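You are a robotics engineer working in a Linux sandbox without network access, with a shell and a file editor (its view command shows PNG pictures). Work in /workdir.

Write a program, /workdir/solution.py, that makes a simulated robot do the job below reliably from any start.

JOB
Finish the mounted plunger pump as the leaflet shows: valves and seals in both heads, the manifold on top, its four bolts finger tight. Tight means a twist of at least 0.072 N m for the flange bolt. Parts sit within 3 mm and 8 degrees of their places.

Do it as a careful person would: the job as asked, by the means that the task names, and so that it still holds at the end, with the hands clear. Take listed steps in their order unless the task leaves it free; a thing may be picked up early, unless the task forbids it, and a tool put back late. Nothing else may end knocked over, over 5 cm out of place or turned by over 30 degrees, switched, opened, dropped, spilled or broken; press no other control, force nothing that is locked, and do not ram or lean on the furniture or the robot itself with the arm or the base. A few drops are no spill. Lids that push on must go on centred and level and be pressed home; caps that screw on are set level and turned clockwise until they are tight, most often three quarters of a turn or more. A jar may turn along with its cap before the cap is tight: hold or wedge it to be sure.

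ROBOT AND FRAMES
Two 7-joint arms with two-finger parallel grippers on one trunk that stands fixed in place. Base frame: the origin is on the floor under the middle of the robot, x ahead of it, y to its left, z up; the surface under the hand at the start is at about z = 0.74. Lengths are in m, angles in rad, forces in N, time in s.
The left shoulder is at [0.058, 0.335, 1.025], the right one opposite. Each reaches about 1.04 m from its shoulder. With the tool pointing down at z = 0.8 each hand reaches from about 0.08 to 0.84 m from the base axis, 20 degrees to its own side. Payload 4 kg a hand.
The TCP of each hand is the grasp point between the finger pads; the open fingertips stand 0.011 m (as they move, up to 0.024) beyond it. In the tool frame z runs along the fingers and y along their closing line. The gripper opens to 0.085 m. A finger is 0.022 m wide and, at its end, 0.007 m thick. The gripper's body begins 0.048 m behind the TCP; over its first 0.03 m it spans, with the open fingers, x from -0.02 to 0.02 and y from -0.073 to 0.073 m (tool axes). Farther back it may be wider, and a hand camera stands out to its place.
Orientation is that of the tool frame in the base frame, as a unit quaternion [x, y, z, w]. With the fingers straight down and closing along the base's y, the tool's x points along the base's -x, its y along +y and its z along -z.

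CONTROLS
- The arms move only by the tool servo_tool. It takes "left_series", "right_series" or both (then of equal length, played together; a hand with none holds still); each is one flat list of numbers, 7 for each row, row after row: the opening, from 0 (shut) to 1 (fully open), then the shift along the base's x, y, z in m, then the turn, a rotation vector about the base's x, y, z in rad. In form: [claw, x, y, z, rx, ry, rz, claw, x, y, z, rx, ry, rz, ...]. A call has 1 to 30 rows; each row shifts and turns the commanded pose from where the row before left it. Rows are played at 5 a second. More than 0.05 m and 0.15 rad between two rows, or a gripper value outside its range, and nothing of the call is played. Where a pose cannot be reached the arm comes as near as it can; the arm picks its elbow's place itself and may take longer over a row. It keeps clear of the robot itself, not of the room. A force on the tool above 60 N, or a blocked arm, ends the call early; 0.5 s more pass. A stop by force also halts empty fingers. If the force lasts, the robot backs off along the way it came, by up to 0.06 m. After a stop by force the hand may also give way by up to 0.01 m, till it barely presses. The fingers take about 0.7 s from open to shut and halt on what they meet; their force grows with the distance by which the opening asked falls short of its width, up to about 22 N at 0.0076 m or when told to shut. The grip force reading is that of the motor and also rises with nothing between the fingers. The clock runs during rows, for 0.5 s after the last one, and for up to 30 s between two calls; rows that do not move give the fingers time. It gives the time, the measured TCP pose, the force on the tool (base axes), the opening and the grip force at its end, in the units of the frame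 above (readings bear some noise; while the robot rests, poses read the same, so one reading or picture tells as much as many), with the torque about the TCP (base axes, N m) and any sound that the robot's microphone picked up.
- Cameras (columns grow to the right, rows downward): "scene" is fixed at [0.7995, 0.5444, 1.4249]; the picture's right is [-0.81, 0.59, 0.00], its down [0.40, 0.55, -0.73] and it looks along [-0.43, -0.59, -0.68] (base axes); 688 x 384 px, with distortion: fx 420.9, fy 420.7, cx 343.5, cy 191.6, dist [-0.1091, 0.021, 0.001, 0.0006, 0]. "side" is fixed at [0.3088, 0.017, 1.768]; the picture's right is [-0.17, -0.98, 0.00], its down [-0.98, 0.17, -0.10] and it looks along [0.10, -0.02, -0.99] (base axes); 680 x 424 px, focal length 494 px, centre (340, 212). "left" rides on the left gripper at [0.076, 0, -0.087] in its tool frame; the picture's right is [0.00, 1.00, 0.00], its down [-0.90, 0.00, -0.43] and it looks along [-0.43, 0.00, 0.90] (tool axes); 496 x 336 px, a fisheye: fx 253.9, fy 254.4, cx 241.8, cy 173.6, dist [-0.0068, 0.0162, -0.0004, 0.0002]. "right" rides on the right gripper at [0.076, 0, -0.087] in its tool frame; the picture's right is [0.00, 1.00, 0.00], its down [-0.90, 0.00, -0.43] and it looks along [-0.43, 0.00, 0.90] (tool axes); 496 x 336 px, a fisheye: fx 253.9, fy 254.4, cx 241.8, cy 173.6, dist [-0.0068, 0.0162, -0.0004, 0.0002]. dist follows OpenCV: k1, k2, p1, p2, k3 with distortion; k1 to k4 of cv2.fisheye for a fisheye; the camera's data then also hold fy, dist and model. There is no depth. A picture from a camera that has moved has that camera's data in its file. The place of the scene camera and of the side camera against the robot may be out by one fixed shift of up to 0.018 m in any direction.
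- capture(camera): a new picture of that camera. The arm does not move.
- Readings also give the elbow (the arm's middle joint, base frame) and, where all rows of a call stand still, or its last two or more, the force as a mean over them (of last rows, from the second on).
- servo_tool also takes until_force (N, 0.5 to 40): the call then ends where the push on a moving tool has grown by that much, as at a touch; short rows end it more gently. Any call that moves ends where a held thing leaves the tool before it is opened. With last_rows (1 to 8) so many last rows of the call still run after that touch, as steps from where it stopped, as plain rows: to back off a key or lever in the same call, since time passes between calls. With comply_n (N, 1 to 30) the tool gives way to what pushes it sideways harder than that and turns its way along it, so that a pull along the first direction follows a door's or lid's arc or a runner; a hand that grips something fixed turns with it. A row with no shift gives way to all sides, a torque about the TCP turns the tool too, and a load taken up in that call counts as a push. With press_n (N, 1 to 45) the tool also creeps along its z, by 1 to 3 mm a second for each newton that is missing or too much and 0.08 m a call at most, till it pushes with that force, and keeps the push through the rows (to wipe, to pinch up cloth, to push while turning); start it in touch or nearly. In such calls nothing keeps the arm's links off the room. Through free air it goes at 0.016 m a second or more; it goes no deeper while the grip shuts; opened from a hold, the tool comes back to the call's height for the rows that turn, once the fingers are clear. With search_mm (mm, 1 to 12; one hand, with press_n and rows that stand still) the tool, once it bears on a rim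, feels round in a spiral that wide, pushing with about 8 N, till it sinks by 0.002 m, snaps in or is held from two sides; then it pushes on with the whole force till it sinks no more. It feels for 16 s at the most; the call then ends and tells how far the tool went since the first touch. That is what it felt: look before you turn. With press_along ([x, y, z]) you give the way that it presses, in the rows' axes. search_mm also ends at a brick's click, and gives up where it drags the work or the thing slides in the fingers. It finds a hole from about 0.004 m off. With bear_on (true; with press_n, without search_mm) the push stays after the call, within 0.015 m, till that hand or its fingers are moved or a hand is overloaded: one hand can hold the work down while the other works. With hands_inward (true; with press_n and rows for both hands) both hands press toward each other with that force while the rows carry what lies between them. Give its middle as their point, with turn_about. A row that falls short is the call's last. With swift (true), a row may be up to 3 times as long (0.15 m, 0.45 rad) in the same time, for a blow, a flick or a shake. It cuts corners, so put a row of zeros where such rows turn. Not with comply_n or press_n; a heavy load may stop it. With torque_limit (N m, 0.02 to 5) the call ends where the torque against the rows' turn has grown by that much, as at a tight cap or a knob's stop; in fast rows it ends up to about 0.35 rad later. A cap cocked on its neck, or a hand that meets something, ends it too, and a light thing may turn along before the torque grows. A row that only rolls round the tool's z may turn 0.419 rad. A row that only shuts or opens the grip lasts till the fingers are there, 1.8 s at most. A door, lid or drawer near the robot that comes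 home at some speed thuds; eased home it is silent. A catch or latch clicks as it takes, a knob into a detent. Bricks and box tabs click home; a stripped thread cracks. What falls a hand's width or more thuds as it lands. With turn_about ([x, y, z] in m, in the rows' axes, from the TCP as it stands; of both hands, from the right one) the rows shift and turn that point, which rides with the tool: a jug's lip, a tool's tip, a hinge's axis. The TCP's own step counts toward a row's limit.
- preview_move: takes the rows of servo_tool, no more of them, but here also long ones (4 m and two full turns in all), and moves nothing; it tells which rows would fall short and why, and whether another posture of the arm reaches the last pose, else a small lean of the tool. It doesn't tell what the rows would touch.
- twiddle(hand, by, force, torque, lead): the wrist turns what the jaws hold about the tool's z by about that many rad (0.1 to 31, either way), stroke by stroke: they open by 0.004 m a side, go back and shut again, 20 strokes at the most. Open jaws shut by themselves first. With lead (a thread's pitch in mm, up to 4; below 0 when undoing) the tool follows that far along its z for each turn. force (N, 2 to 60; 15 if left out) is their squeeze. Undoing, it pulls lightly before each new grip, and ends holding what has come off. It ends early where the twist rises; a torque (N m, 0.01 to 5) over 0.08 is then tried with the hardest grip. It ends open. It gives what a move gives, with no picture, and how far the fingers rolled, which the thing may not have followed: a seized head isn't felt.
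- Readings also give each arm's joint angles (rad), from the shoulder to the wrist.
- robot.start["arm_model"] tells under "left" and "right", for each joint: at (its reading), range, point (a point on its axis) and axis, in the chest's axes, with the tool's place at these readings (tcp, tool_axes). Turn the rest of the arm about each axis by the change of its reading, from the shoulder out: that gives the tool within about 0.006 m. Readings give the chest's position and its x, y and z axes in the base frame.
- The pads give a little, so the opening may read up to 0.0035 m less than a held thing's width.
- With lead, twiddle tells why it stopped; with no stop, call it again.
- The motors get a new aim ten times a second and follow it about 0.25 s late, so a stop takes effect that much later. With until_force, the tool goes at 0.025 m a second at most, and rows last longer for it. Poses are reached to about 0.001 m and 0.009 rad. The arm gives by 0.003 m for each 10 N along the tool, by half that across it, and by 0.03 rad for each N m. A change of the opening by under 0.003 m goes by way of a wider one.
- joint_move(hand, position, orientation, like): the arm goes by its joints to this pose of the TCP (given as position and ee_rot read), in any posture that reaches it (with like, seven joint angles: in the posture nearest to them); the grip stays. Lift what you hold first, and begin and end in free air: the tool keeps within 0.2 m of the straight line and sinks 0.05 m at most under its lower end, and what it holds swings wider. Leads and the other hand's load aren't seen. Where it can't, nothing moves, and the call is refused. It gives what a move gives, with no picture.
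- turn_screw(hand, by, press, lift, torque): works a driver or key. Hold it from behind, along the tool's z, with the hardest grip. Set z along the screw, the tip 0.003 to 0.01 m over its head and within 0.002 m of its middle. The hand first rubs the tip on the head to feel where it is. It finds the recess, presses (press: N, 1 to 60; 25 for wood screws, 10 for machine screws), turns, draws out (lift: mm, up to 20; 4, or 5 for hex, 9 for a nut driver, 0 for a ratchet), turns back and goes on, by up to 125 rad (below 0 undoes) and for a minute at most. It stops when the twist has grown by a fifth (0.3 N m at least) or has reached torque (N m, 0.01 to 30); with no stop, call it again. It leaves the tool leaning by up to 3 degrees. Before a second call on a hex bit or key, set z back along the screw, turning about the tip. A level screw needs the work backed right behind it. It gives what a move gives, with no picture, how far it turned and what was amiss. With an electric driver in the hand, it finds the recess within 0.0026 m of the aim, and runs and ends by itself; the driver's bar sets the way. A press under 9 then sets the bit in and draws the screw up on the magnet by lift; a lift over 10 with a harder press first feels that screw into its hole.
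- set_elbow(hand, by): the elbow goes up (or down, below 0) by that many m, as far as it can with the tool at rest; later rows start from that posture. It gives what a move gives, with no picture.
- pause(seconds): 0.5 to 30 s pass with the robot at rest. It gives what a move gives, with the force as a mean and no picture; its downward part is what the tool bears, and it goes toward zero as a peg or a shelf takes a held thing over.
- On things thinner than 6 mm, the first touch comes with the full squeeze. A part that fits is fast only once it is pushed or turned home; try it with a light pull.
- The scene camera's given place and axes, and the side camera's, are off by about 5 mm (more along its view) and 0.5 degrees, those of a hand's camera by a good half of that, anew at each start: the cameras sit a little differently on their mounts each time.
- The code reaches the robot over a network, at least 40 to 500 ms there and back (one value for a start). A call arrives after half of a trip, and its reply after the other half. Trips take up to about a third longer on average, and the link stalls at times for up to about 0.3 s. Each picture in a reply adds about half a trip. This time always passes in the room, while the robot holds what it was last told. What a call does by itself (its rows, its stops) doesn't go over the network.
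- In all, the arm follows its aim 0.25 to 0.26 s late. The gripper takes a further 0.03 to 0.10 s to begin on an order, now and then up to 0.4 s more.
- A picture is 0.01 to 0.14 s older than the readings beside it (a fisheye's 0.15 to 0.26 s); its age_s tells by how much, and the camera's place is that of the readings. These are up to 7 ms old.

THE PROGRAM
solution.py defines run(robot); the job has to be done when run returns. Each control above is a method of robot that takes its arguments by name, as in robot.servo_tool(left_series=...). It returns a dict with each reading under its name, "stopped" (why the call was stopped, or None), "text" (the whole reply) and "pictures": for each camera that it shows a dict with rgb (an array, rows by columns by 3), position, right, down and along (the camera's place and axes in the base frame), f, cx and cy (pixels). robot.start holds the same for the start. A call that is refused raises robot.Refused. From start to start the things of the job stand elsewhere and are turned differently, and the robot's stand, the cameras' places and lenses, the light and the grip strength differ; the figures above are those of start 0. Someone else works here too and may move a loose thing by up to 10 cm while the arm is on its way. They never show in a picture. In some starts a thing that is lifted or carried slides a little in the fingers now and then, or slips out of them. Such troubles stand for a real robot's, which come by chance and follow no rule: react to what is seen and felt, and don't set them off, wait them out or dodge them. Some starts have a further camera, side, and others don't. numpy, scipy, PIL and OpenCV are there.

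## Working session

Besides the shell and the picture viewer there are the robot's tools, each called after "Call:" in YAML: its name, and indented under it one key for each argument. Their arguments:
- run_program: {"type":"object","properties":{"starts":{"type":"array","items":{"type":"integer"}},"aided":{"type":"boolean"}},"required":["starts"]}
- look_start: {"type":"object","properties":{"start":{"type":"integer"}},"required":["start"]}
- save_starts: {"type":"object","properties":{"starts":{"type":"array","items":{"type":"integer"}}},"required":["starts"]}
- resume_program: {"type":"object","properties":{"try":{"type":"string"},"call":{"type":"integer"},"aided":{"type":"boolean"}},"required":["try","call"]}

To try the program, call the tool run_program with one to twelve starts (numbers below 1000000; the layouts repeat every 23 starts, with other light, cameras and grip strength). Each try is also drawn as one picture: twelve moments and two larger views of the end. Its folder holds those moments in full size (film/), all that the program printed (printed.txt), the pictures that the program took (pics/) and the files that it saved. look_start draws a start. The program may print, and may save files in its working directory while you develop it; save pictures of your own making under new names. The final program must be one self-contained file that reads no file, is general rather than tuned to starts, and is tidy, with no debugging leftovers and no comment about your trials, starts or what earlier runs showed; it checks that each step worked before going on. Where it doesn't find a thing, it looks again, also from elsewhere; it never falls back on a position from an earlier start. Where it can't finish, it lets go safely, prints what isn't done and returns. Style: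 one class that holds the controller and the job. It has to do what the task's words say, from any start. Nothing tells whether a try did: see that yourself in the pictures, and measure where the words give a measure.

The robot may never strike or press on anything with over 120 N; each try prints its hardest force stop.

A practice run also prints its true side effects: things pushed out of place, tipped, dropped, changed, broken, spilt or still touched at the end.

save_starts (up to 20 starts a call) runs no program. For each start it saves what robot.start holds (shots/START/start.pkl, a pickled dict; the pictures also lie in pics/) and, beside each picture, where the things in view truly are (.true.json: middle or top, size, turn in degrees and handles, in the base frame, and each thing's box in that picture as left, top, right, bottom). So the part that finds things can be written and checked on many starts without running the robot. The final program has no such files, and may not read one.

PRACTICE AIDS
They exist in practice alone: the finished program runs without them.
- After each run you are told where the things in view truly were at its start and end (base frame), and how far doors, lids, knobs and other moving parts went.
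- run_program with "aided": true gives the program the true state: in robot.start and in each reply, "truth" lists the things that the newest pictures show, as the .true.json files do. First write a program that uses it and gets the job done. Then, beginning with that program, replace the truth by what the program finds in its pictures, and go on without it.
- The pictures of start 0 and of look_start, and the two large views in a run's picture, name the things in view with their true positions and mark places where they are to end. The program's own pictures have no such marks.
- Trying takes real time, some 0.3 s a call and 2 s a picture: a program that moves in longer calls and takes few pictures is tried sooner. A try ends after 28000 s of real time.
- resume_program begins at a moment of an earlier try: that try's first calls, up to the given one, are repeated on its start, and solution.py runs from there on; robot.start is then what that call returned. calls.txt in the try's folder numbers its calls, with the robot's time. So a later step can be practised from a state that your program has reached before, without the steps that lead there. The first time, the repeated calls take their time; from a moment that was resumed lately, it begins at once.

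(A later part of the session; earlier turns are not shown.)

```bash
cd /workdir && sed -n 1,330p job.py
```

```text
# ---------------------------------------------------------------- the job

NEEDED = {"blue": 2, "white": 2, "seal": 2, "manifold": 1, "bolt": 4}
NAMES = {"blue": "blue suction valve", "white": "white delivery valve", "seal": "port seal",
         "manifold": "manifold", "bolt": "flange bolt", "block": "bolt block"}
WORK_CENTRE, WORK_HALF = (0.55, 0.0), (0.32, 0.7)
POSTURE = [0.0, 0.25, 0.0, 1.5, 0.0, 1.4, 2.55]
ATTEMPTS = 8
AWKWARD = {"manifold": 4.0, "bolt": 4.5, "blue": 8.0, "white": 8.0, "seal": np.inf}


class PumpJob:
    """Finishes the plunger pump with the two hands and their cameras."""

    def __init__(self, robot):
        self.robot = robot
        self.state = dict(robot.start)
        self.opening = dict.fromkeys(SIDE, STROKE)
        self.lag = dict.fromkeys(SIDE, np.zeros(3))
        self.mounts = dict.fromkeys(SIDE, np.zeros(6))
        self.active = "right"
        self.held = None
        self.pump = None
        self.fixed = [Record(kind="trunk", pose=np.array([0, 0, TABLE, 0]))]
        self.loose = []
        self.fitted = []

    # ---- moving

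    def call(self, control, **arguments):
        try:
            reply = getattr(self.robot, control)(**arguments)
        except self.robot.Refused as refusal:
            raise RuntimeError(f"{control} was refused: {refusal}") from refusal
        self.state.update(reply)
        if reply.get("stopped"):
            self.lag = dict.fromkeys(SIDE, np.zeros(3))
        return reply

    def pose(self, hand):
        axes = Rotation.from_quat(self.state[f"{hand}_ee_rot"]).as_matrix()
        pose = np.r_[self.state[f"{hand}_position"] + TIP * axes[:, 2],
                     np.arctan2(-axes[0, 1], axes[1, 1]), np.arctan2(-axes[2, 0], -axes[2, 2])]
        wrist = wrist_offset(hand, pose)
        middle = np.arctan2(wrist[1], wrist[0]) + 2.8 * SIDE[hand]
        pose[3] = middle + wrapped(pose[3] - middle)
        return pose

    def hands(self):
        return {hand: self.pose(hand) for hand in SIDE}

    def rows(self, hand, path):
        """Rows for servo_tool. They count from the last aim, which the measured pose misses by the lag."""
        axes = tool_axes(path)
        points = np.vstack([self.state[f"{hand}_position"] + self.lag[hand], path[:, :3] - TIP * axes[..., 2]])
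        turns = Rotation.concatenate([Rotation.from_quat(self.state[f"{hand}_ee_rot"]), Rotation.from_matrix(axes)])
        return np.c_[np.full(len(path), self.opening[hand] / STROKE), np.diff(points, axis=0),
                     (turns[1:] * turns[:-1].inv()).as_rotvec()]

    def move(self, stops, step=0.04, **options):
        """Take each hand along straight lines through its stops. Returns why it ended early, or None."""
        while any(len(ahead) for ahead in stops.values()):
            paths = {hand: np.vstack(between([self.pose(hand), *ahead], step, 0.135))
                     for hand, ahead in stops.items() if len(ahead)}
            count = min(max(map(len, paths.values())), 30)
            played = {hand: path[np.minimum(np.arange(count), len(path) - 1)] for hand, path in paths.items()}
            series = {f"{hand}_series": self.rows(hand, path).ravel().tolist() for hand, path in played.items()}
            stopped = self.call("servo_tool", **series, **options)["stopped"]
            if stopped:
                return stopped
            for hand, path in played.items():
                self.lag[hand] = 0.75 * np.clip((path[-1] - self.pose(hand))[:3], -0.004, 0.004)
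            stops = {hand: path[30:] for hand, path in paths.items()}
        return None

    def glide(self, stops):
        """Move through free air, coming to rest at each stop, and check that the hands arrive."""
        stopped = self.move({hand: np.repeat(ahead, 3, axis=0) for hand, ahead in stops.items()})
        for hand, ahead in stops.items():
            if stopped or np.linalg.norm((self.pose(hand) - ahead[-1])[:3]) > 0.008:
                raise RuntimeError(f"the {hand} hand did not arrive ({stopped or 'out of reach'})")

    def feel(self, goal, force):
        """Go slowly to goal or till the hand meets that force. Returns how far it ends from goal."""
        self.move({self.active: [goal, goal]}, step=0.005, until_force=force)
        return (self.pose(self.active) - goal)[:3]

    def still(self, rows, **options):
        row = [self.opening[self.active] / STROKE, 0, 0, 0, 0, 0, 0]
        return self.call("servo_tool", **{f"{self.active}_series": row * rows}, **options)

    def width(self):
        return self.state[f"{self.active}_grip_width"]

    def set_opening(self, opening):
        self.opening[self.active] = opening
        self.still(1)

    def roll(self, opening, by, **options):
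        """Set the opening, then turn the upright hand by that yaw. Returns why it ended early, or None."""
        self.opening[self.active] = opening
        count = int(abs(by) / 0.4) + 1
        rows = np.zeros((count + 1, 7))
        rows[:, 0], rows[1:, 4:] = opening / STROKE, -by / count * tool_axes(self.pose(self.active))[:, 2]
        return self.call("servo_tool", **{f"{self.active}_series": rows.ravel().tolist()}, **options)["stopped"]

    def maps(self, *left_out):
        return height_maps([thing for thing in self.fixed + self.loose + self.fitted
                            if not any(thing is other for other in left_out)])

    def body(self, hand):
        """Points on a hand and on what it holds."""
        points = gripper_points(round(max(self.opening[hand], self.state[f"{hand}_grip_width"]), 3))
        if self.held and hand == self.held.grip.hand:
            return np.vstack([points, load_points(self.held.thing.kind, self.held.grip)])
        return points

    def above(self, hand, pose, maps):
        """The lowest pose over this one from which the hand may travel."""
        return raised(pose, lift_needed(maps, pose, self.body(hand))[0])

    def route(self, hand, goal, maps):
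        here = self.pose(hand)
        start = self.above(hand, here, maps)
        stops = find_route(hand, start, goal, self.body(hand), maps)
        return stops if stops is None or start[2] == here[2] else [start, *stops]

    def take_over(self, hand):
        """Make this the working hand, with the other one out of its way."""
        if hand != self.active:
            self.park()
            self.active = hand

    def travel(self, goal, maps):
        stops = self.route(self.active, goal, maps)
        if stops is None:
            raise RuntimeError(f"the {self.active} hand finds no free way")
        self.glide({self.active: stops or [goal]})

    def hover(self, hand, opening, pose):
        """Bring the hand over a pose, at that opening."""
        self.take_over(hand)
        maps = self.maps()
        if abs(opening - self.opening[hand]) > 0.001:
            self.glide({hand: [self.above(hand, self.pose(hand), maps)]})
        self.opening[hand] = opening
        self.travel(self.above(hand, pose, maps), maps)

    def park(self):
        side = SIDE[self.active]
        yaw = side * np.clip(side * self.pose(self.active)[3], 0.9, 4)
        self.travel(np.array([0.35, 0.45 * side, 0.98, yaw, 0]), self.maps())

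    def unfold(self, hand):
        """Bring an arm into the posture that its reach is reckoned for."""
        axes = tool_axes(np.array([0, 0, 0, 0.6 * SIDE[hand], 0]))
        self.call("joint_move", hand=hand, position=[0.45, 0.33 * SIDE[hand], 1.08],
                  orientation=Rotation.from_matrix(axes).as_quat().tolist(), like=POSTURE)
        self.lag[hand] = np.zeros(3)

    # ---- looking

    def capture(self, hand):
        picture = self.call("capture", camera=hand)["pictures"][hand]
        return make_view(picture, hand, self.state[f"{hand}_grip_width"])

    def mounted(self, views):
        return [remounted(view, self.mounts[view.hand]) for view in views]

    def look(self, hand, point, yaw=None, earlier=(), farther=0.0, maps=None):
        """A picture of the point, taken near that yaw if possible and from elsewhere than the earlier ones."""
        self.take_over(hand)
        maps, near = maps or self.maps(), self.pose(hand)
        near[3:] = near[3] if yaw is None else yaw, 0
        poses = look_poses(hand, point[:3], maps, self.body(hand), near, [view.eye for view in earlier], farther)
        for pose, _ in zip(poses, range(6)):
            if self.route(hand, pose, maps) is not None:
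                self.travel(pose, maps)
                return self.capture(hand)
        raise RuntimeError(f"the {hand} hand finds no place to look from")

    def overview(self, stations):
        """Pictures from high above; a station gives x and the y of the left and of the right hand."""
        views = []
        for x, *sideways in stations:
            goals = {}
            for hand, y in zip(SIDE, sideways):
                self.opening[hand] = 0.034
                bearing = np.arctan2(y - SHOULDER[hand][1], x - SHOULDER[hand][0])
                goals[hand] = [np.array([x, y, 1.026, SIDE[hand] * max(SIDE[hand] * bearing + 0.15, 0), 0])]
            self.move(goals)
            self.move(goals)
            views += [self.capture(hand) for hand in SIDE]
        return views

    def on_pump(self, x, y, height=0.0):
        return self.pump.pose + np.r_[turned([x, y, height], self.pump.pose[3]), 0]

    def find_pump(self, views):
        """Find the pump and the leaflet in the overview; returns whether the pump was there."""
        pose, score = max((find_flange_pair([view for view in views if view.hand == hand], HEAD_OUTLINE,
                                            (*WORK_CENTRE, FLANGE), WORK_HALF) for hand in SIDE), key=lambda f: f[1])
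        print('#pump', pose.round(4), round(score, 2))
        if score < 0.22:
            return False
        pose, self.mounts, _ = calibrate(views, pose)
        self.pump = Record(kind="pump", pose=right_way_round(self.mounted(views), pose, (*HOSE_END, -0.027), 0.0115))
        self.fixed.append(self.pump)
        pose, score = find_leaflet(self.mounted(views), (*WORK_CENTRE, TABLE), WORK_HALF)
        print('#leaflet', pose.round(4), round(score, 2))
        if score > 0.4:
            self.fixed.append(Record(kind="leaflet", pose=pose))
        return True

    def measure_pump(self, views):
        """Look at the heads from near, with each hand turned several ways, to fix the pump and the cameras."""
        close = []
        heads = sorted((self.on_pump(0, side * HEAD_OFFSET) for side in (1, -1)), key=lambda head: -head[1])
        for hand, head in zip(SIDE, heads):
            for yaw in (0.5, 1.8, 3.1, 3.1, 1.8):
                close.append(self.look(hand, head, SIDE[hand] * yaw, [view for view in close[-2:] if view.hand == hand]))
        self.pump.pose, self.mounts, found = calibrate(views + close, self.pump.pose)
        print('#pump', self.pump.pose.round(4), [(m * 1000).round(1) for m in self.mounts.values()], (found[-10:] * 100).astype(int))
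        return close

    def lying(self, kind):
        return [thing for thing in self.loose if thing.kind == kind]

    def rest_height(self, part):
        """The height of a small part's top where it stands: on the table, in the dish or in the block."""
        def within(kind, radius):
            return any(np.linalg.norm((thing.pose - part.pose)[:2]) < radius for thing in self.lying(kind))

        return (TABLE + PARTS[part.kind].rest + 0.004 * (part.kind != "seal" and within("dish", 0.08))
                + 0.006 * within("block", 0.045))

    def read_table(self, views):
        """List the loose things that the views show; returns whether all that is still needed is among them."""
        views = self.mounted(views)
        wanted = {kind: count - sum(seat.kind == kind for seat in self.fitted) for kind, count in NEEDED.items()}
        self.loose = []
        for kind, outline, top, yaws in (("block", BLOCK_OUTLINE, BLOCK_TOP, np.radians(np.arange(-45, 45, 3))),
                                         ("dish", arc(0.083, 120), TABLE + 0.013, [0.0])):
            pose, score = find_outline(views, outline, (*WORK_CENTRE, top), WORK_HALF, yaws)
            print('#', kind, pose.round(4), round(score, 2))
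            if score > 0.3:
                self.loose.append(Record(kind=kind, pose=pose))
        if wanted["manifold"]:
            pose, score = find_flange_pair(views, MANIFOLD_OUTLINE, (*WORK_CENTRE, TABLE + MANIFOLD.rest), WORK_HALF)
            print('#manifold', pose.round(4), round(score, 2))
            if score > 0.22:
                self.loose.append(Record(kind="manifold", pose=right_way_round(views, pose, (0, KNOB, 0.024), 0.0158)))
        parts = find_parts(views, WORK_CENTRE, WORK_HALF, self.maps()[0])
        print('#parts', *[f'{p.kind} {p.pose[:2].round(3)} {p.score:.2f}' for p in parts[:14]])
        for part in parts:
            if part.score > 0.45 and len(self.lying(part.kind)) < wanted[part.kind]:
                part.pose[2] = self.rest_height(part)
                self.loose.append(part)
        return all(len(self.lying(kind)) == count for kind, count in wanted.items()) and all(
            part.score > 0.5 for kind in PARTS for part in self.lying(kind))

    def survey(self):
        """Find everything on the table, looking from more places as long as something is missing."""
        if self.pump is not None:
            self.park()
        views = self.overview([(0.5, 0.33, -0.11), (0.36, 0.33, -0.11), (0.36, 0.11, -0.33),
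                               (0.5, 0.11, -0.33), (0.64, 0.11, -0.33), (0.64, 0.33, -0.11)])
        outer = [(0.58, 0.52, -0.52), (0.45, 0.55, -0.55), (0.32, 0.55, -0.55)]
        if self.pump is None:
            if not self.find_pump(views) and not self.find_pump(views + self.overview(outer)):
                raise RuntimeError("the pump was not found")
            self.active = "right"
            views += self.measure_pump(views)
        if self.read_table(views):
            return
        self.park()
        views += self.overview(outer)
        if self.read_table(views):
            return
        for side in (-1, 1):
            for x, y in ((0.07, 0.08), (0, 0.18), (-0.06, 0.12), (-0.13, 0.07)):
                spot = self.on_pump(x, side * y, -0.07)
                views.append(self.look(nearer_hand(spot), spot, farther=0.08))
        self.read_table(views)

    def locate(self, hand, thing, yaw=None):
        """Look at a thing from near, from more places if need be, and correct its pose."""
        maps, views = self.maps(thing), []
        for _ in range(3):
            if thing.kind == "manifold":
                for side in (1, -1):
                    end = thing.pose[:3] + turned([0, side * HEAD_OFFSET, 0], thing.pose[3])
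                    views.append(self.look(hand, end, yaw, views[-2:-1], farther=0.03))
                pose = locate_manifold(self.mounted(views), thing.pose, 0.0003)
            else:
                for _ in range(1 if views else 2):
                    views.append(self.look(hand, thing.pose, yaw, views, maps=maps))
                pose = (locate_block(self.mounted(views), thing.pose) if thing.kind == "block"
                        else locate_part(self.mounted(views), thing.kind, thing.pose, 0.012, maps[0]))
            print('#located', thing.kind, None if pose is None else (pose.round(4), ((pose - thing.pose)[:3] * 1000).round(1)))
            if pose is not None:
                thing.pose = pose
                return
        raise RuntimeError(f"the {NAMES[thing.kind]} is not where it was")

    # ---- handling

    def plan(self, things, seat):
        """The cheapest way to take one of the things to the seat."""
        if not things:
            raise RuntimeError(f"no {NAMES[seat.kind]} is to be seen")
        return min((plan_carry(thing, seat, self.maps(thing), self.hands()) for thing in things),
                   key=lambda plan: plan.cost)

    def prepared(self, thing, planner):
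        """What the planner makes of a thing once that has been looked at from near."""
        plan = planner()
        if plan.cost < np.inf:
            self.locate(plan.grip.hand, thing, plan.pose[3])
            plan = planner()
        if plan.cost == np.inf:
            raise RuntimeError(f"the {NAMES[thing.kind]} cannot be reached")
        print('#plan', thing.kind, round(plan.cost, 2), plan.pose.round(3), *[v if isinstance(v, str) else f'{k[0]}{float(v):.3f}' for k, v in vars(plan.grip).items()])
        return plan

    def pick(self, plan):
        """Take the planned grip, and note where on the thing the fingers came to lie."""
        thing, grip = plan.thing, plan.grip
```

```bash
cd /workdir && sed -n 330,610p job.py; cat hook.py; cat drop.py; cat mk.sh
```

```text
        thing, grip = plan.thing, plan.grip
        self.hover(grip.hand, grip.opening, plan.entry)
        if thing.kind in PARTS and not is_still_there(*self.mounted([self.capture(grip.hand)]), thing, self.maps(thing)):
            raise RuntimeError(f"the {NAMES[thing.kind]} has been moved")
        for goal in [plan.pose] if plan.entry is plan.pose else [plan.entry, plan.pose]:
            if np.linalg.norm(self.feel(goal, 4)) > 0.003:
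                raise RuntimeError(f"the fingers met something on the way to the {NAMES[thing.kind]}")
        self.set_opening(0.0)
        print('#at pick', ((self.pose(grip.hand) - plan.pose) * 1000).round(1), self.width())
        if not self.holds(thing.kind):
            raise RuntimeError(f"the {NAMES[thing.kind]} is not between the fingers")
        pose = self.pose(grip.hand)
        grip.offset, _, height = turned(pose[:3] - thing.pose[:3], -pose[3])
        grip.depth = -height
        self.loose = [other for other in self.loose if other is not thing]
        self.held = plan
        self.capture(grip.hand)  # dev

    def holds(self, kind):
        return -0.003 < self.width() - SIZES[kind].width < 0.004

    def release(self):
        self.set_opening(SIZES[self.held.thing.kind].width + 0.006)
        self.held = None

    def lower(self, seat):
        """Carry the held thing over a seat and lower it till it meets something; returns the pose aimed at."""
        grip, maps = self.held.grip, self.maps()
        poses, costs = seat_poses(seat, grip, maps)
        costs = np.where(reach_slack(grip.hand, poses) > 0, np.minimum(costs, 20), np.inf)
        goal = poses[np.argmin(costs + effort(self.pose(grip.hand), poses))]
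        self.travel(self.above(grip.hand, goal, maps), maps)
        self.capture(grip.hand)  # dev
        if not self.holds(seat.kind):
            raise RuntimeError(f"the {NAMES[seat.kind]} slipped out of the fingers")
        self.feel(goal, 4)
        return goal

    def insert(self, seat):
        """Put the held thing into its seat, feeling for it where the thing comes down on the rim."""
        for search in (3, 6, 10):
            goal = self.lower(seat)
            print('#insert', ((self.pose(self.active) - goal) * 1000).round(1))
            if self.pose(self.active)[2] > goal[2] + 0.0025:
                r = self.still(3, press_n=4, search_mm=search, press_along=[0, 0, -1])
                print('#search', ((self.pose(self.active) - goal) * 1000).round(1), (r['stopped'] or '')[28:90])
            if self.pose(self.active)[2] < goal[2] + 0.004:
                if seat.kind == "bolt":
                    seat.pose[3] = goal[3] - np.pi / 2 + np.pi / 6 * (self.width() > 0.0142)
                self.release()
                return
        raise RuntimeError(f"the {NAMES[seat.kind]} does not go in")

    def carry(self, thing, seat):
        self.pick(self.prepared(thing, lambda: self.plan([thing], seat)))
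        self.insert(seat)

    def put_down(self):
        """Free the hand after a mishap: what it still holds goes back where it came from."""
        if self.held and self.holds(self.held.thing.kind):
            thing = self.held.thing
            self.lower(Record(kind=thing.kind, pose=thing.pose, floor=TABLE))
            self.loose.append(thing)
        if self.held:
            self.release()

    def slide(self, thing):
        """Draw a thing out of a tight spot without lifting it."""
        plan = self.prepared(thing, lambda: plan_slide(thing, self.maps(thing), self.hands()))
        self.pick(plan)
        start = self.pose(self.active)
        self.feel(start + (*plan.shift[:2], 0.0007, 0, 0), 15)
        thing.pose = thing.pose + (*(self.pose(self.active) - start)[:2], 0, 0)
        print('#slid', plan.shift, thing.pose)
        self.release()
        self.loose.append(thing)

    def free_holes(self):
        """The seats for a bolt that are left in the block."""
        holes = [np.r_[block.pose[:2] + turned(hole, block.pose[3]), BLOCK_TOP + 0.02, 0]
                 for block in self.lying("block") for hole in BLOCK_HOLES]
        return [Record(kind="bolt", pose=hole, floor=BLOCK_TOP) for hole in holes
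                if all(np.linalg.norm((bolt.pose - hole)[:2]) > 0.01 for bolt in self.lying("bolt"))]

    def stow(self, bolt):
        """Stand a bolt in the block, where it is out of the way and easy to take."""
        def best_hole():
            return min(self.free_holes(), key=lambda hole: self.plan([bolt], hole).cost)

        if not self.free_holes():
            raise RuntimeError("there is no place for a bolt that is in the way")
        block, = self.lying("block")
        self.locate(nearer_hand(block.pose), block)
        hole = best_hole()
        self.carry(bolt, hole)
        self.loose.append(Record(kind="bolt", pose=hole.pose))

    def make_room(self, plan, seat):
        """Ease an awkward grip by taking a bolt away, or by sliding the thing aside; returns whether it did."""
        thing = plan.thing
        for bolt in self.lying("bolt") if self.free_holes() else []:
            if bolt is not thing and plan_carry(thing, seat, self.maps(thing, bolt), self.hands()).cost < plan.cost - 2:
                self.stow(bolt)
                return True
        if thing.kind != "bolt" and plan_slide(thing, self.maps(thing), self.hands()).cost < plan.cost:
            self.slide(thing)
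            return True
        return False

    def stow_covered_bolts(self, manifold_seat):
        """Stand those bolts in the block that the fitted manifold would hang over."""
        hole = Record(kind="bolt", pose=self.on_pump(HOLE_OFFSET, -HEAD_OFFSET, PARTS["bolt"].seat), floor=FLANGE)
        for bolt in self.lying("bolt"):
            later = height_maps([*self.fixed, *self.lying("block"), manifold_seat])
            cost = plan_carry(bolt, hole, later, self.hands()).cost
            if cost > AWKWARD["bolt"] and any(self.plan([bolt], free).cost < cost - 1 for free in self.free_holes()):
                self.stow(bolt)

    # ---- checking

    def touch(self, point, opening=0.0, force=5):
        """Press the fingertips on a point; returns how far above it they come to rest (-0.005 if on nothing)."""
        plan = plan_touch(point, opening, self.maps(), self.hands())
        if plan.cost == np.inf:
            raise RuntimeError("a seat cannot be reached")
        self.hover(plan.hand, opening, raised(plan.pose, 0.012))
        height = self.feel(raised(plan.pose, -0.005), force)[2] - 0.005
        print('#touch', round(height * 1000, 1))
        return height

    def inspect(self, seat):
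        """Press a part home and check it. Returns its pose, or None if the seat is empty."""
        self.fitted.append(seat)
        try:
            return self.inspect_manifold(seat) if seat.kind == "manifold" else self.inspect_part(seat)
        finally:
            self.fitted.pop()

    def inspect_part(self, seat):
        if seat.kind == "blue":
            high = self.touch(np.r_[seat.pose[:2], FLANGE])
            if high > 0.0015:
                return np.r_[seat.pose[:2], FLANGE + high, 0]
            view, = self.mounted([self.look(self.active, np.r_[seat.pose[:2], FLANGE])])
            print('#blue', share_like(view, "blue", seat.pose))
            return seat.pose if share_like(view, "blue", seat.pose) > 0.4 else None
        high = self.touch(seat.pose, 0.0215 if seat.kind == "seal" else 0.0)
        return seat.pose + (0, 0, high, 0) if high > -0.003 else None

    def inspect_manifold(self, seat):
        ends = [self.on_pump(0, side * HEAD_OFFSET, MANIFOLD.seat) for side in (-1, 1)]
        highs, views = [], []
        for end in ends:
            highs.append(self.touch(raised(np.r_[end, 0], 0.0005), force=10))
            for _ in range(2):
                views.append(self.look(self.active, end, earlier=views[-1:]))
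        pose = locate_manifold(self.mounted(views), seat.pose + (0, 0, np.mean(highs), 0), 0.001)
        print('#seated', None if pose is None else ((pose - seat.pose) * 1000).round(1))
        return None if pose is None or min(highs) < -0.003 else np.r_[pose[:2], seat.pose[2] + max(highs), pose[3]]

    # ---- the steps

    def fit(self, seat):
        """Fit one part, taking it up again where it sits badly and finding it again where it got lost."""
        astray = []
        for _ in range(ATTEMPTS):
            begun = bool(astray)
            try:
                if seat.kind == "manifold" and not astray:
                    self.stow_covered_bolts(seat)
                plan = self.plan(astray or self.lying(seat.kind), seat)
                if plan.cost > AWKWARD[seat.kind] and not astray and self.make_room(plan, seat):
                    continue
                self.carry(plan.thing, seat)
            except RuntimeError as trouble:
                print(f"Trying again: {trouble}.")
                begun = begun or (self.held is not None and self.held.thing.kind == seat.kind)
                self.put_down()
                self.survey()
                expected = NEEDED[seat.kind] - sum(other.kind == seat.kind for other in self.fitted)
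                if not begun or len(self.lying(seat.kind)) == expected:
                    astray = []
                    continue
            pose = self.inspect(seat)
            if pose is not None and is_seated(pose, seat):
                seat.pose = np.r_[pose[:2], seat.pose[2], pose[3]]
                self.fitted.append(seat)
                return
            print(f"Trying again: the {NAMES[seat.kind]} is not in its seat.")
            astray = [] if pose is None else [Record(kind=seat.kind, pose=pose)]
            if pose is None:
                self.survey()
            self.loose += astray
        raise RuntimeError(f"a {NAMES[seat.kind]} is not fitted")

    def screw_down(self, bolt):
        """Turn a bolt clockwise, stroke by stroke, till two grips in a row meet the twist of a tight bolt."""
        plan = plan_strokes(bolt, self.maps(bolt))
        if plan.cost == np.inf:
            raise RuntimeError("a bolt cannot be reached")
        opening, flat, last = PARTS["bolt"].width + 0.009, np.pi / 3, plan.pose[3] - plan.stroke
        print('#strokes', plan.hand, plan.pose.round(3), round(plan.stroke, 2), round(plan.cost, 2))
        self.hover(plan.hand, opening, plan.pose)
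        if self.feel(plan.pose, 4)[2] > 0.003:
            raise RuntimeError("the fingers met something on the way to a bolt")
        yaw, total, stops, top = plan.pose[3], 0.0, 0, bolt.pose[2]
        while total < 60:
            stopped = self.roll(0.0, min(last - yaw, -0.5), torque_limit=TWIST)
            by = yaw - self.pose(plan.hand)[3]
            total += by
            print('#stroke', round(by, 2), round(total, 1), self.width(), self.state[f"{plan.hand}_wrist_torque"], self.state[f"{plan.hand}_wrist_force"], ((self.pose(plan.hand) - plan.pose)[:3] * 1000).round(1), stopped and stopped[28:70])
            if not self.holds("bolt"):
                raise RuntimeError("a bolt is not between the fingers")
            stops = (stops + 1 if by < 0.6 else 1) if stopped else 0
            if stops == 2:
                break
            back = flat * np.floor((plan.pose[3] - yaw + by + 0.1) / flat)
            yaw += back - by
            self.roll(opening, back)
            sunk = min(PITCH * total / (2 * np.pi), top - FLANGE - PARTS["bolt"].seat + THREAD)
            self.move({plan.hand: [np.r_[plan.pose[:2], plan.pose[2] - sunk, yaw, 0]]})
        self.set_opening(opening)
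        bolt.pose[3] = self.pose(plan.hand)[3] - np.pi / 2
        return stops == 2

    def tighten(self, bolt):
        """Screw a bolt down and feel that its head has come down on the flange."""
        home = bolt.pose[:3] - (0, 0, THREAD)
        for _ in range(3):
            try:
                tight = self.screw_down(bolt)
            except RuntimeError as trouble:
                print(f"Trying again: {trouble}.")
                tight = False
                self.set_opening(PARTS["bolt"].width + 0.009)
            bolt.pose[2] = home[2]
            high = self.touch(home)
            bolt.pose[2] += high
            if tight and abs(high) < 0.0015:
                return
        raise RuntimeError("a flange bolt is not tight")

    def assemble(self):
        for hand in sorted(SIDE, key=lambda hand: SIDE[hand] * self.state[f"{hand}_position"][1]):
            self.unfold(hand)
        self.survey()
        for kind in ("blue", "white", "seal"):
            for side in (-1, 1):
                self.fit(Record(kind=kind, pose=self.on_pump(0, side * HEAD_OFFSET, PARTS[kind].seat), floor=FLANGE))
        manifold = Record(kind="manifold", pose=self.on_pump(0, 0, MANIFOLD.seat), floor=FLANGE)
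        self.fit(manifold)
        holes = [manifold.pose[:2] + turned([x, y], manifold.pose[3])
                 for y in (-HEAD_OFFSET, HEAD_OFFSET) for x in (HOLE_OFFSET, -HOLE_OFFSET)]
        bolts = [Record(kind="bolt", pose=np.r_[hole, FLANGE + PARTS["bolt"].seat, 0], floor=FLANGE) for hole in holes]
        for bolt in bolts:
            self.fit(bolt)
        for bolt in bolts:
            self.tighten(bolt)

    def run(self):
        try:
            self.assemble()
            print("The pump is finished.")
        except RuntimeError as trouble:
            print(f"Not finished: {trouble}.")
        try:
            self.put_down()
            self.park()
        except RuntimeError as trouble:
            print(f"The hand is not clear: {trouble}.")


def run(robot):
    PumpJob(robot).run()


# ---- development harness (not part of the final program)
import pickle as _pk, time as _tm, traceback as _tb, builtins as _bi
_OUT=[]
def print(*a):
    _OUT.append(f'[{_Spy.now:7.1f}] '+' '.join(str(x) for x in a)); open('out.txt','w').write('\n'.join(_OUT)+'\n')
class _Spy:
    now=0
    def __init__(s,r):
        s._r=r;s.start={k:v for k,v in r.start.items() if k!='truth'};s.Refused=r.Refused;s.truth0=r.start.get('truth');s.truth=s.truth0
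        s.log=[dict(n=0,name='start',args={},reply=s._slim(r.start))]
    def _slim(s,r):
        d={k:v for k,v in r.items() if k!='pictures'}
        d['pictures']={c:{k:v for k,v in p.items() if k!='rgb'} for c,p in (r.get('pictures') or {}).items()}
        d['text']='\n'.join(l for l in r.get('text','').split('\n') if not l.startswith(('left_','right_','chest','time_s','truth')))
        return d
    def __getattr__(s,name):
        f=getattr(s._r,name)
        def g(**k):
            import inspect
            who='<'.join(x.function for x in inspect.stack(0)[1:7] if x.function not in('_call','call','run','<lambda>','<listcomp>'))
            try: r=f(**k)
            except Exception as e:
                s.log.append(dict(n=len(s.log),name=name,args=k,reply=None,who=who,err=str(e)));raise
            s.log.append(dict(n=len(s.log),name=name,args=k,reply=s._slim(r),who=who));_Spy.now=r.get('time_s',_Spy.now)
            s.truth=r.get('truth',s.truth)
            if len(s.log)%40==0: s.save()
            return {k:v for k,v in r.items() if k!='truth'}
        return g
    def save(s): _pk.dump(s.log,open('log.pkl','wb'))
_run=run
def run(robot):
    spy=_Spy(robot)
    try: _run(spy)
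    except Exception: print(_tb.format_exc())
    finally:
        spy.save();_bi.print(_OUT[-1][-300:] if _OUT else '')

def _assemble(self):
    rng=np.random.default_rng(int(abs(self.state['left_position'][0])*1e4))
    for hand in sorted(SIDE, key=lambda hand: SIDE[hand] * self.state[f"{hand}_position"][1]):
        self.unfold(hand)
    self.survey()
    for kind in ("blue","white","seal","bolt","bolt","white"):
      try:
        seat=Record(kind=kind, pose=self.on_pump(0, rng.choice([-1,1]) * HEAD_OFFSET, PARTS[kind].seat), floor=FLANGE)
        plan=self.plan(self.lying(kind),seat);self.pick(plan)
        grip,maps=plan.grip,self.maps()
        poses,costs=seat_poses(seat,grip,maps);goal=poses[np.argmin(np.minimum(costs,20)+effort(self.pose(grip.hand),poses)+100*(reach_slack(grip.hand,poses)<0))]
        stops=self.route(grip.hand,self.above(grip.hand,goal,maps),maps)
        path=np.vstack(between([self.pose(grip.hand),*np.repeat(stops,3,axis=0)],.04,.135))[:30]
        rows=self.rows(grip.hand,path);k=rng.integers(2,max(3,int(len(rows)*.6)));rows[k:,0]=(SIZES[kind].width+.004)/STROKE
        self.call("servo_tool",**{grip.hand+"_series":rows.ravel().tolist()});self.release()
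        print('#drop',kind,k,len(rows),path[k].round(3))
      except RuntimeError as e:
        print('#err',e)
        if self.held: self.release()
    self.park()
    self.overview([(0.5, 0.33, -0.11), (0.36, 0.33, -0.11), (0.36, 0.11, -0.33),(0.5, 0.11, -0.33), (0.64, 0.11, -0.33), (0.64, 0.33, -0.11)])
    seen={}
    for e in self.robot.log[-20:]:
        for x in (e['reply'] or {}).get('truth') or []:
            if x['size'][0]<.03: seen[tuple(np.round(x['centre'],2))]=x
    for x in seen.values():
        c=np.array(x['centre'])
        if c[2]>.7 and (x['tilt']>10 or 'seal' in x['name'] and c[2]<.751 or c[2]>.77):
            print('#fallen',x)
            vs=[]
            try:
                for _ in range(3): vs.append(self.look(nearer_hand(c),c,None,vs))
            except RuntimeError as e: print('#err',e)
PumpJob.assemble=_assemble
cd /workdir; cat vis.py parts.py geo.py job.py > core.py; cat core.py hook.py > solution.py; python3 -c "import core"
```

```bash
cd /workdir && cat dev.py t10.py t13.py t15.py t16.py lv.py fake.py; ls; ls runs | tail -30
```

```text
import json,glob,numpy as np,cv2,os
from PIL import Image
from scipy.spatial.transform import Rotation as Rot
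class V:
    def __init__(s,d,rgb=None):
        s.rgb=d['rgb'] if rgb is None else rgb
        s.p=np.array(d['position'],float)
        R=np.array([d['right'],d['down'],d['along']],float).T
        u,_,vt=np.linalg.svd(R); s.R=u@vt
        s.f=np.array([d['f'],d.get('fy',d['f'])]); s.c=np.array([d['cx'],d['cy']])
        s.k=np.array(d.get('dist',[0]*5),float); s.model=d.get('model','pin')
    def proj(s,P):
        q=(np.asarray(P,float)-s.p)@s.R
        if s.model=='fisheye':
            r=np.hypot(q[...,0],q[...,1])+1e-12; t=np.arctan2(r,q[...,2]); t2=t*t;k=s.k
            td=t*(1+t2*(k[0]+t2*(k[1]+t2*(k[2]+t2*k[3]))))
            return q[...,:2]*(td/r)[...,None]*s.f+s.c
        x=q[...,0]/q[...,2];y=q[...,1]/q[...,2];r2=x*x+y*y;k=s.k
        g=1+r2*(k[0]+r2*(k[1]+r2*k[4]))
        return np.stack([x*g+2*k[2]*x*y+k[3]*(r2+2*x*x),y*g+k[2]*(r2+2*y*y)+2*k[3]*x*y],-1)*s.f+s.c
    def ray(s,uv):
        m=(np.asarray(uv,float)-s.c)/s.f
        td=np.linalg.norm(m,axis=-1)+1e-12;t=td.copy();k=s.k
        for _ in range(8):
            t2=t*t;t=td/(1+t2*(k[0]+t2*(k[1]+t2*(k[2]+t2*k[3]))))
        q=np.concatenate([m*(np.sin(t)/td)[...,None],np.cos(t)[...,None]],-1)
        return q@s.R.T
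    def hit(s,uv,z):
        d=s.ray(uv); return s.p+d*((z-s.p[2])/d[...,2])[...,None]
    def ortho(s,c,half,res,z=None,yaw=0,interp=cv2.INTER_CUBIC):
        # picture: rows along +x, columns along +y
        half=np.broadcast_to(half,2)
        a=np.arange(-half[0],half[0]+1e-9,res);b=np.arange(-half[1],half[1]+1e-9,res)
        A,B=np.meshgrid(a,b,indexing='ij');cs,sn=np.cos(yaw),np.sin(yaw)
        P=np.stack([c[0]+cs*A-sn*B,c[1]+sn*A+cs*B,np.full_like(A,c[2] if z is None else z)],-1)
        uv=s.proj(P).astype(np.float32)
        return cv2.remap(s.rgb,uv[...,0],uv[...,1],interp)
def load(f):
    f=f.replace('.png','').replace('.json','')
    v=V(json.load(open(f+'.json')),np.array(Image.open(f+'.png').convert('RGB')));v.name=f;return v
def tri(vs,uvs):
    A=np.zeros((3,3));b=np.zeros(3)
    for v,uv in zip(vs,uvs):
        d=v.ray(uv);M=np.eye(3)-np.outer(d,d);A+=M;b+=M@v.p
    P=np.linalg.solve(A,b);return P,[np.round(v.proj(P)-uv,1) for v,uv in zip(vs,uvs)]
def show(ims,cols,sc=1,out='/tmp/a.png',labels=None):
    ims=[cv2.resize(np.ascontiguousarray(i if i.ndim==3 else np.dstack([i]*3)).astype(np.uint8),None,fx=sc,fy=sc,interpolation=cv2.INTER_CUBIC if sc>1 else cv2.INTER_AREA) for i in ims]
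    w=max(i.shape[1] for i in ims)+2;h=max(i.shape[0] for i in ims)+2
    m=np.zeros((h*((len(ims)+cols-1)//cols),w*min(cols,len(ims)),3),np.uint8)
    for k,i in enumerate(ims):
        if labels: cv2.putText(i,str(labels[k]),(3,13),0,0.45,(0,255,255),1)
        m[h*(k//cols):h*(k//cols)+i.shape[0],w*(k%cols):w*(k%cols)+i.shape[1]]=i
    Image.fromarray(m).save(out)
import pickle
def loadlog(run):
    L=pickle.load(open(glob.glob(f'runs/{run}*/log.pkl')[0],'rb'));out=[]
    for e in L:
        v=V(e['pic']);v.name=e['name'];v.cam=e['cam'];v.st=e['st'];v.d=e['pic'];out.append(v)
    return out
def ll(run):
    out=[]
    for e in pickle.load(open(f'runs/{run}/log.pkl','rb')):
        v=V(e['pic']);v.name=e['name'];v.cam=e['cam'];v.st=e['st'];v.d=e['pic'];out.append(v)
    return out
def spylog(run):
    d=glob.glob(f'/workdir/runs/{run}')[0];L=pickle.load(open(d+'/log.pkl','rb'))
    if os.path.isdir(d+'/pics') and not os.path.isdir(d+'/img'): os.rename(d+'/pics',d+'/img')
    files=sorted((f for f in glob.glob(d+'/img/*.png') if not os.path.basename(f).startswith('000')),key=lambda f:int(os.path.basename(f).split('_')[0]))
    caps=[e for e in L if e['name']=='capture' and e['reply']]
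    for e,f in zip(caps,files):
        e['file']=f;assert e['args']['camera'] in f
    return L
def pic(e):
    p=dict(e['reply']['pictures'][e['args']['camera']]);p['rgb']=np.array(Image.open(e['file']).convert('RGB'));return p
def caps(run): return [e for e in spylog(run) if 'file' in e]
from dev import *
import core,re
from core import *
def mounts(run):
    s=[l for l in open(f'/workdir/runs/{run}/out.txt') if 'array' in l and 'pump' in l][0]
    M=[np.array(eval(m))/1000 for m in re.findall(r'array\((\[.*?\])\)',s)]
    return dict(zip(SIDE,M))
def views(run):
    L=spylog(run);M=mounts(run);out=[];st=L[0]['reply']
    for e in L:
        if e['reply'] and 'left_grip_width' in e['reply']: st=e['reply']
        if 'file' in e:
            h=e['args']['camera'];out.append(Record(e=e,st=st,h=h,who=e['who'],t=st['time_s'],M=M[h]))
    return out
def get(r):
    p=pic(r.e);v=remounted(make_view(p,r.h,r.st[r.h+'_grip_width']),r.M);v.rgb=p['rgb'];return v
def truth(r,name): return [x for x in (r.e['reply'].get('truth') or r.st.get('truth') or []) if name in x['name']]
if __name__=='__main__':
    R=views('013_start133');ims=[];lab=[]
    for r in R:
        T=truth(r,'block')
        if not T: continue
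        c=np.r_[T[0]['centre'][:2],.768];v=get(r)
        if np.linalg.norm(v.eye-c)>.24: continue
        P=grid(c,.06,.0004);ims.append(sample(v.rgb,project(v,P)));lab.append(f"{r.t:.0f} {r.who[:12]} {T[0]['yaw']}")
    show(ims[:10],5,1,labels=lab);print(T)
from t10 import *
import time,sys
from scipy.optimize import least_squares
np.set_printoptions(precision=1,suppress=True,linewidth=200)
def raw(r): return make_view(pic(r.e),r.h,r.st[r.h+'_grip_width'])
def first(run):
    s=[l for l in open(f'runs/{run}/out.txt') if '#pump' in l][0]
    return np.array([float(x) for x in s.split('[')[2].split(']')[0].split()])
if __name__=='__main__':
  for run in ('016_start267','015_start245'):
    R=views(run);V=[raw(r) for r in R[:22]];p0=first(run)
    for dz in (-.008,-.004,0,.004,.008):
        m=np.array([0,0,dz,0,0,0]);t=time.time()
        p,M,_=calibrate(V[:12],p0,dict(left=m,right=m),(5,4,3,2,1.5))
        p,M,f=calibrate(V,p,M,(8,6,4,3,2,1.5))
        print(dz,p*1000,M['left']*1000,M['right']*1000,[int(x.mean()*100) for x in f[12:]],round(time.time()-t,1))
from t13 import *
import glob,os,pickle
def calib(run):
    f=f'runs/{run}/cal.pkl'
    if not os.path.exists(f):
        R=views(run);V=[raw(r) for r in R[:22]];p,M,_=calibrate(V,calibrate(V[:12],first(run))[0]);pickle.dump((p,M),open(f,'wb'))
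    return pickle.load(open(f,'rb'))
def load(run):
    p,M=calib(run);R=views(run)
    for r in R: r.M=M[r.h]
    return R,p
KIND={'blue suction valve':'blue','white delivery valve':'white','black port seal':'seal','flange bolt':'bolt','delivery manifold':'manifold','drilled bolt block':'block','red valve dish':'dish'}
def things(r):
    out=[]
    for x in r.e['reply'].get('truth') or []:
        k=KIND.get(x['name'])
        if k: out.append(Record(kind=k,pose=np.r_[x['centre'][:2],x['centre'][2]+x['size'][2]/2,np.radians(x['yaw'])],tilt=x['tilt'],x=x))
    return out
RUNS=[os.path.basename(d) for d in sorted(glob.glob('runs/01[56]_*'))]
if __name__=='__main__':
  ims=[];lab=[]
  for run in RUNS:
    R,p=load(run);tones=[]
    B=[t for t in things(R[5]) if t.kind=='bolt'];V=[get(r) for r in R[:12]]
    for b in B:
        b.pose[2]=.782
        vs=sorted(V,key=lambda v:-sight(v,grid(b.pose,.001,.001),project(v,grid(b.pose,.001,.001))).mean())[:3]
        tones+=[sample(v.tone,project(v,grid(b.pose,.003,.001))).mean((0,1)) for v in vs]
    for v in vs[:2]: ims.append(sample(v.rgb,project(v,grid(b.pose,.025,.0005))));lab.append(run[-3:])
    T=np.array(tones);print(run[-3:],'b-r',np.percentile(T[:,2]-T[:,0],[0,50,100])*100,'r-g',np.percentile(T[:,0]-T[:,1],[0,50,100])*100,'g',np.percentile(T[:,1],[0,50,100])*100)
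  show(ims,12,1.2,labels=lab)
from t15 import *
import io,contextlib
class Rb: start={}
for run in RUNS[int(sys.argv[1])::2]:
    R,p=load(run);J=PumpJob(Rb);J.mounts=calib(run)[1];V=[raw(r) for r in R[:22]]
    J.pump=Record(kind='pump',pose=right_way_round(J.mounted(V),p,(*HOSE_END,-.027),.0115));J.fixed.append(J.pump)
    pose,sc=find_leaflet(J.mounted(V[:12]),(*WORK_CENTRE,TABLE),WORK_HALF);J.fixed.append(Record(kind='leaflet',pose=pose))
    b=io.StringIO()
    with contextlib.redirect_stdout(b): ok=J.read_table(V)
    parts=find_parts(J.mounted(V),WORK_CENTRE,WORK_HALF,height_maps([t for t in J.fixed+J.loose if t.kind not in PARTS])[0])
    T=things(R[5]);tr={k:[] for k in PARTS};fa=[]
    for q in parts:
        (tr[q.kind] if any(t.kind==q.kind and np.linalg.norm((t.pose-q.pose)[:2])<.005 for t in T) else fa).append(q)
    print(run[-3:],ok,{k:[int(q.score*100) for q in v] for k,v in tr.items()},[(q.kind,(q.pose[:2]*1000).round().tolist(),int(q.score*100)) for q in fa[:2]],flush=True)
import sys,dev,numpy as np
from scipy.spatial.transform import Rotation
np.set_printoptions(precision=1,suppress=True,linewidth=250)
def tip(r,h):
    A=Rotation.from_quat(r[h+'_ee_rot']).as_matrix();return np.array(r[h+'_position'])+.024*A[:,2],np.degrees([np.arctan2(-A[0,1],A[1,1]),np.arctan2(-A[2,0],-A[2,2])])
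def view(run,t0,t1,name=None):
    L=dev.spylog(run);t=0;last=None
    for e in L:
        r=e['reply'] or {};t=r.get('time_s',t);a=e['args']
        h=a.get('camera') or a.get('hand') or ('left' if 'left_series' in a else 'right')
        if 'time_s' in r: last=r
        if not t0<=t<=t1: continue
        p,o=tip(last,h);s=f"{e['n']} {t:.1f} {e.get('who','')[:26]} {h[0]}"
        if e['name']!='capture':
            s+=f" n{len(a.get(h+'_series',[]))//7} {p*1000} {o} w{r[h+'_grip_width']*1000:.1f} g{r[h+'_grasp_force']:.0f} F{np.array(r[h+'_wrist_force'])} T{np.array(r[h+'_wrist_torque'])*100} {(r['stopped'] or '')[8:62]}"
            s+=''.join(' |'+l for l in r['text'].split('\n') if 'sound' in l or 'heard' in l)
        T=[x for x in r.get('truth') or [] if (name in x['name'] if name else x['size'][0]<.03)]
        if T:
            x=min(T,key=lambda x:np.linalg.norm(np.array(x['centre'])-p));s+=f" || {x['name'][:5]} {(np.array(x['centre'])*1000).round().astype(int)} y{x['yaw']:.0f} t{x['tilt']}"
        print(s)
if __name__=='__main__': view(sys.argv[1],float(sys.argv[2]),float(sys.argv[3]),*sys.argv[4:])
# kinematic stand-in to exercise the planner offline: perception comes from the truth
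import sys,time,numpy as np,pickle
import core
from core import *
from lay import truth,PUMP
def world(s):
    T=[Record(kind='pump',pose=np.r_[PUMP[s],FLANGE,0])]
    for t in truth(s):
        n=t['name'];c=np.array(t['centre'][:2]);a=np.radians(t['yaw']);u=np.array([np.cos(a),np.sin(a)]);top=t['foot_top_z'][1]
        k=[k for k in('blue','white','seal','block','bolt','dish','manifold','leaflet') if k in n][0]
        p={'manifold':np.r_[c-.0155*u,.764,a+np.pi/2],'leaflet':np.r_[c-turned([.0965,0],a+np.pi/2),TABLE,a+np.pi/2],'bolt':np.r_[c,top,a+np.pi/6]}.get(k,np.r_[c,top,a])
        T.append(Record(kind=k,pose=p))
    return T
class Robot:
    Refused=ValueError
    def __init__(s,n):
        s.start={k:v for k,v in pickle.load(open(f'shots/{n%23}/start.pkl','rb')).items() if k!='pictures'};s.st=dict(s.start);s.t=0;s.held=0.015;s.pics=0;s.tw=0
    def joint_move(s,hand,position,orientation,like):
        s.st[hand+'_position']=np.array(position);s.st[hand+'_ee_rot']=np.array(orientation);return dict(s.st,stopped=None)
    def servo_tool(s,**k):
        if 'torque_limit' in k:
            s.tw+=1
            if s.tw%4 in(3,0):
                for h in SIDE:
                    if h+'_series' in k: s.st[h+'_grip_width']=.0133
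                return dict(s.st,stopped='torque')
        for h in SIDE:
            if h+'_series' in k:
                R=np.reshape(k[h+'_series'],(-1,7));assert len(R)<=30
                for r in R:
                    assert np.linalg.norm(r[1:4])<=.05 and np.linalg.norm(r[4:])<=(.15 if r[1:4].any() else .419),r
                    s.st[h+'_position']=np.add(s.st[h+'_position'],r[1:4]);s.st[h+'_ee_rot']=(Rotation.from_rotvec(r[4:])*Rotation.from_quat(s.st[h+'_ee_rot'])).as_quat()
                s.st[h+'_grip_width']=r[0]*.085 or s.held
        s.t+=.2*len(R)+.8;return dict(s.st,stopped=None)
    def capture(s,camera):
        s.pics+=1;s.t+=.4;A=Rotation.from_quat(s.st[camera+'_ee_rot']).as_matrix()
        return dict(pictures={camera:Record(eye=s.st[camera+'_position']+A@[.076,0,-.087],hand=camera)})
def play(n,T):
    R=Robot(n);J=PumpJob(R);out=[]
    core.print=lambda *a:out.append(' '.join(map(str,a)))
    core.make_view=lambda p,*a:p;J.mounted=lambda v:v
    def fp(v): J.pump=T[0];J.fixed+=[t for t in T if t.kind in('pump','leaflet')];return True
    def rt(v):
        if not J.loose and not J.fitted: J.loose=[t for t in T if t.kind not in('pump','leaflet')]
        elif sum(o.startswith('Try') for o in out)>1: raise RuntimeError('given up')
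        return True
    J.find_pump=fp;J.read_table=rt;core.calibrate=lambda v,p:(p,J.mounts,np.ones(len(v)))
    core.locate_part=lambda v,k,g,*a:g;core.locate_manifold=lambda v,g,*a:g;core.locate_block=lambda v,g:g;core.is_still_there=lambda *a:True;core.share_like=lambda *a:1
    pk,tc,sw=J.pick,J.touch,J.stow
    def pick(p): R.held=SIZES[p.thing.kind].width;return pk(p)
    def touch(*a,**k): h=R.held;R.held=0;tc(*a,**k);R.held=h;return 0
    def stow(b): out.append('#stow');sw(b)
    J.pick=pick;J.touch=touch;J.stow=stow;t=time.time()
    J.run()
    print(n,round(R.t),R.pics,round(time.time()-t),[o for o in out if o.startswith(('Not','Try','The h'))][:2],' '.join(o.split()[1][:2]+o.split()[2] if o[1]=='p' else o.split()[0] for o in out if o.startswith(('#stow','#slid')) or o.startswith('#plan') and float(o.split()[2])>2.5),[o.split()[-2] for o in out if o.startswith('#strokes')],flush=True)
if __name__=='__main__':
  for n in map(int,sys.argv[1:]): play(n,world(n))
base.py
cal.py
cal004.pkl
cal007.pkl
core.py
dev.py
drop.py
dump.py
dump.txt
ex1.py
ex2.py
ex3.py
ex4.py
f0.txt
f1.txt
fake.py
fit2.py
geo.py
geo_old.py
hook.py
job.py
job_old.py
lay.py
lv.py
mk.py
mk.sh
mont.py
parts.py
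pics
pm.py
pm2.py
pm3.py
runs
shots
slips.py
solution.py
sp.py
start0
t.py
t1.py
t10.py
t11.py
t12.py
t13.py
t14.py
t15.py
t16.py
t17.py
t18.py
t19.py
t2.py
t3.py
t4.py
t5.py
t6.py
t7.py
t8.py
t9.py
vis.py
015_start232
015_start233
015_start237
015_start238
015_start240
015_start241
015_start242
015_start244
015_start245
015_start247
015_start248
015_start249
016_start255
016_start256
016_start260
016_start261
016_start263
016_start264
016_start265
016_start267
016_start268
016_start270
016_start271
016_start272
017_start276
017_start281
017_start283
017_start285
017_start289
017_start296
```

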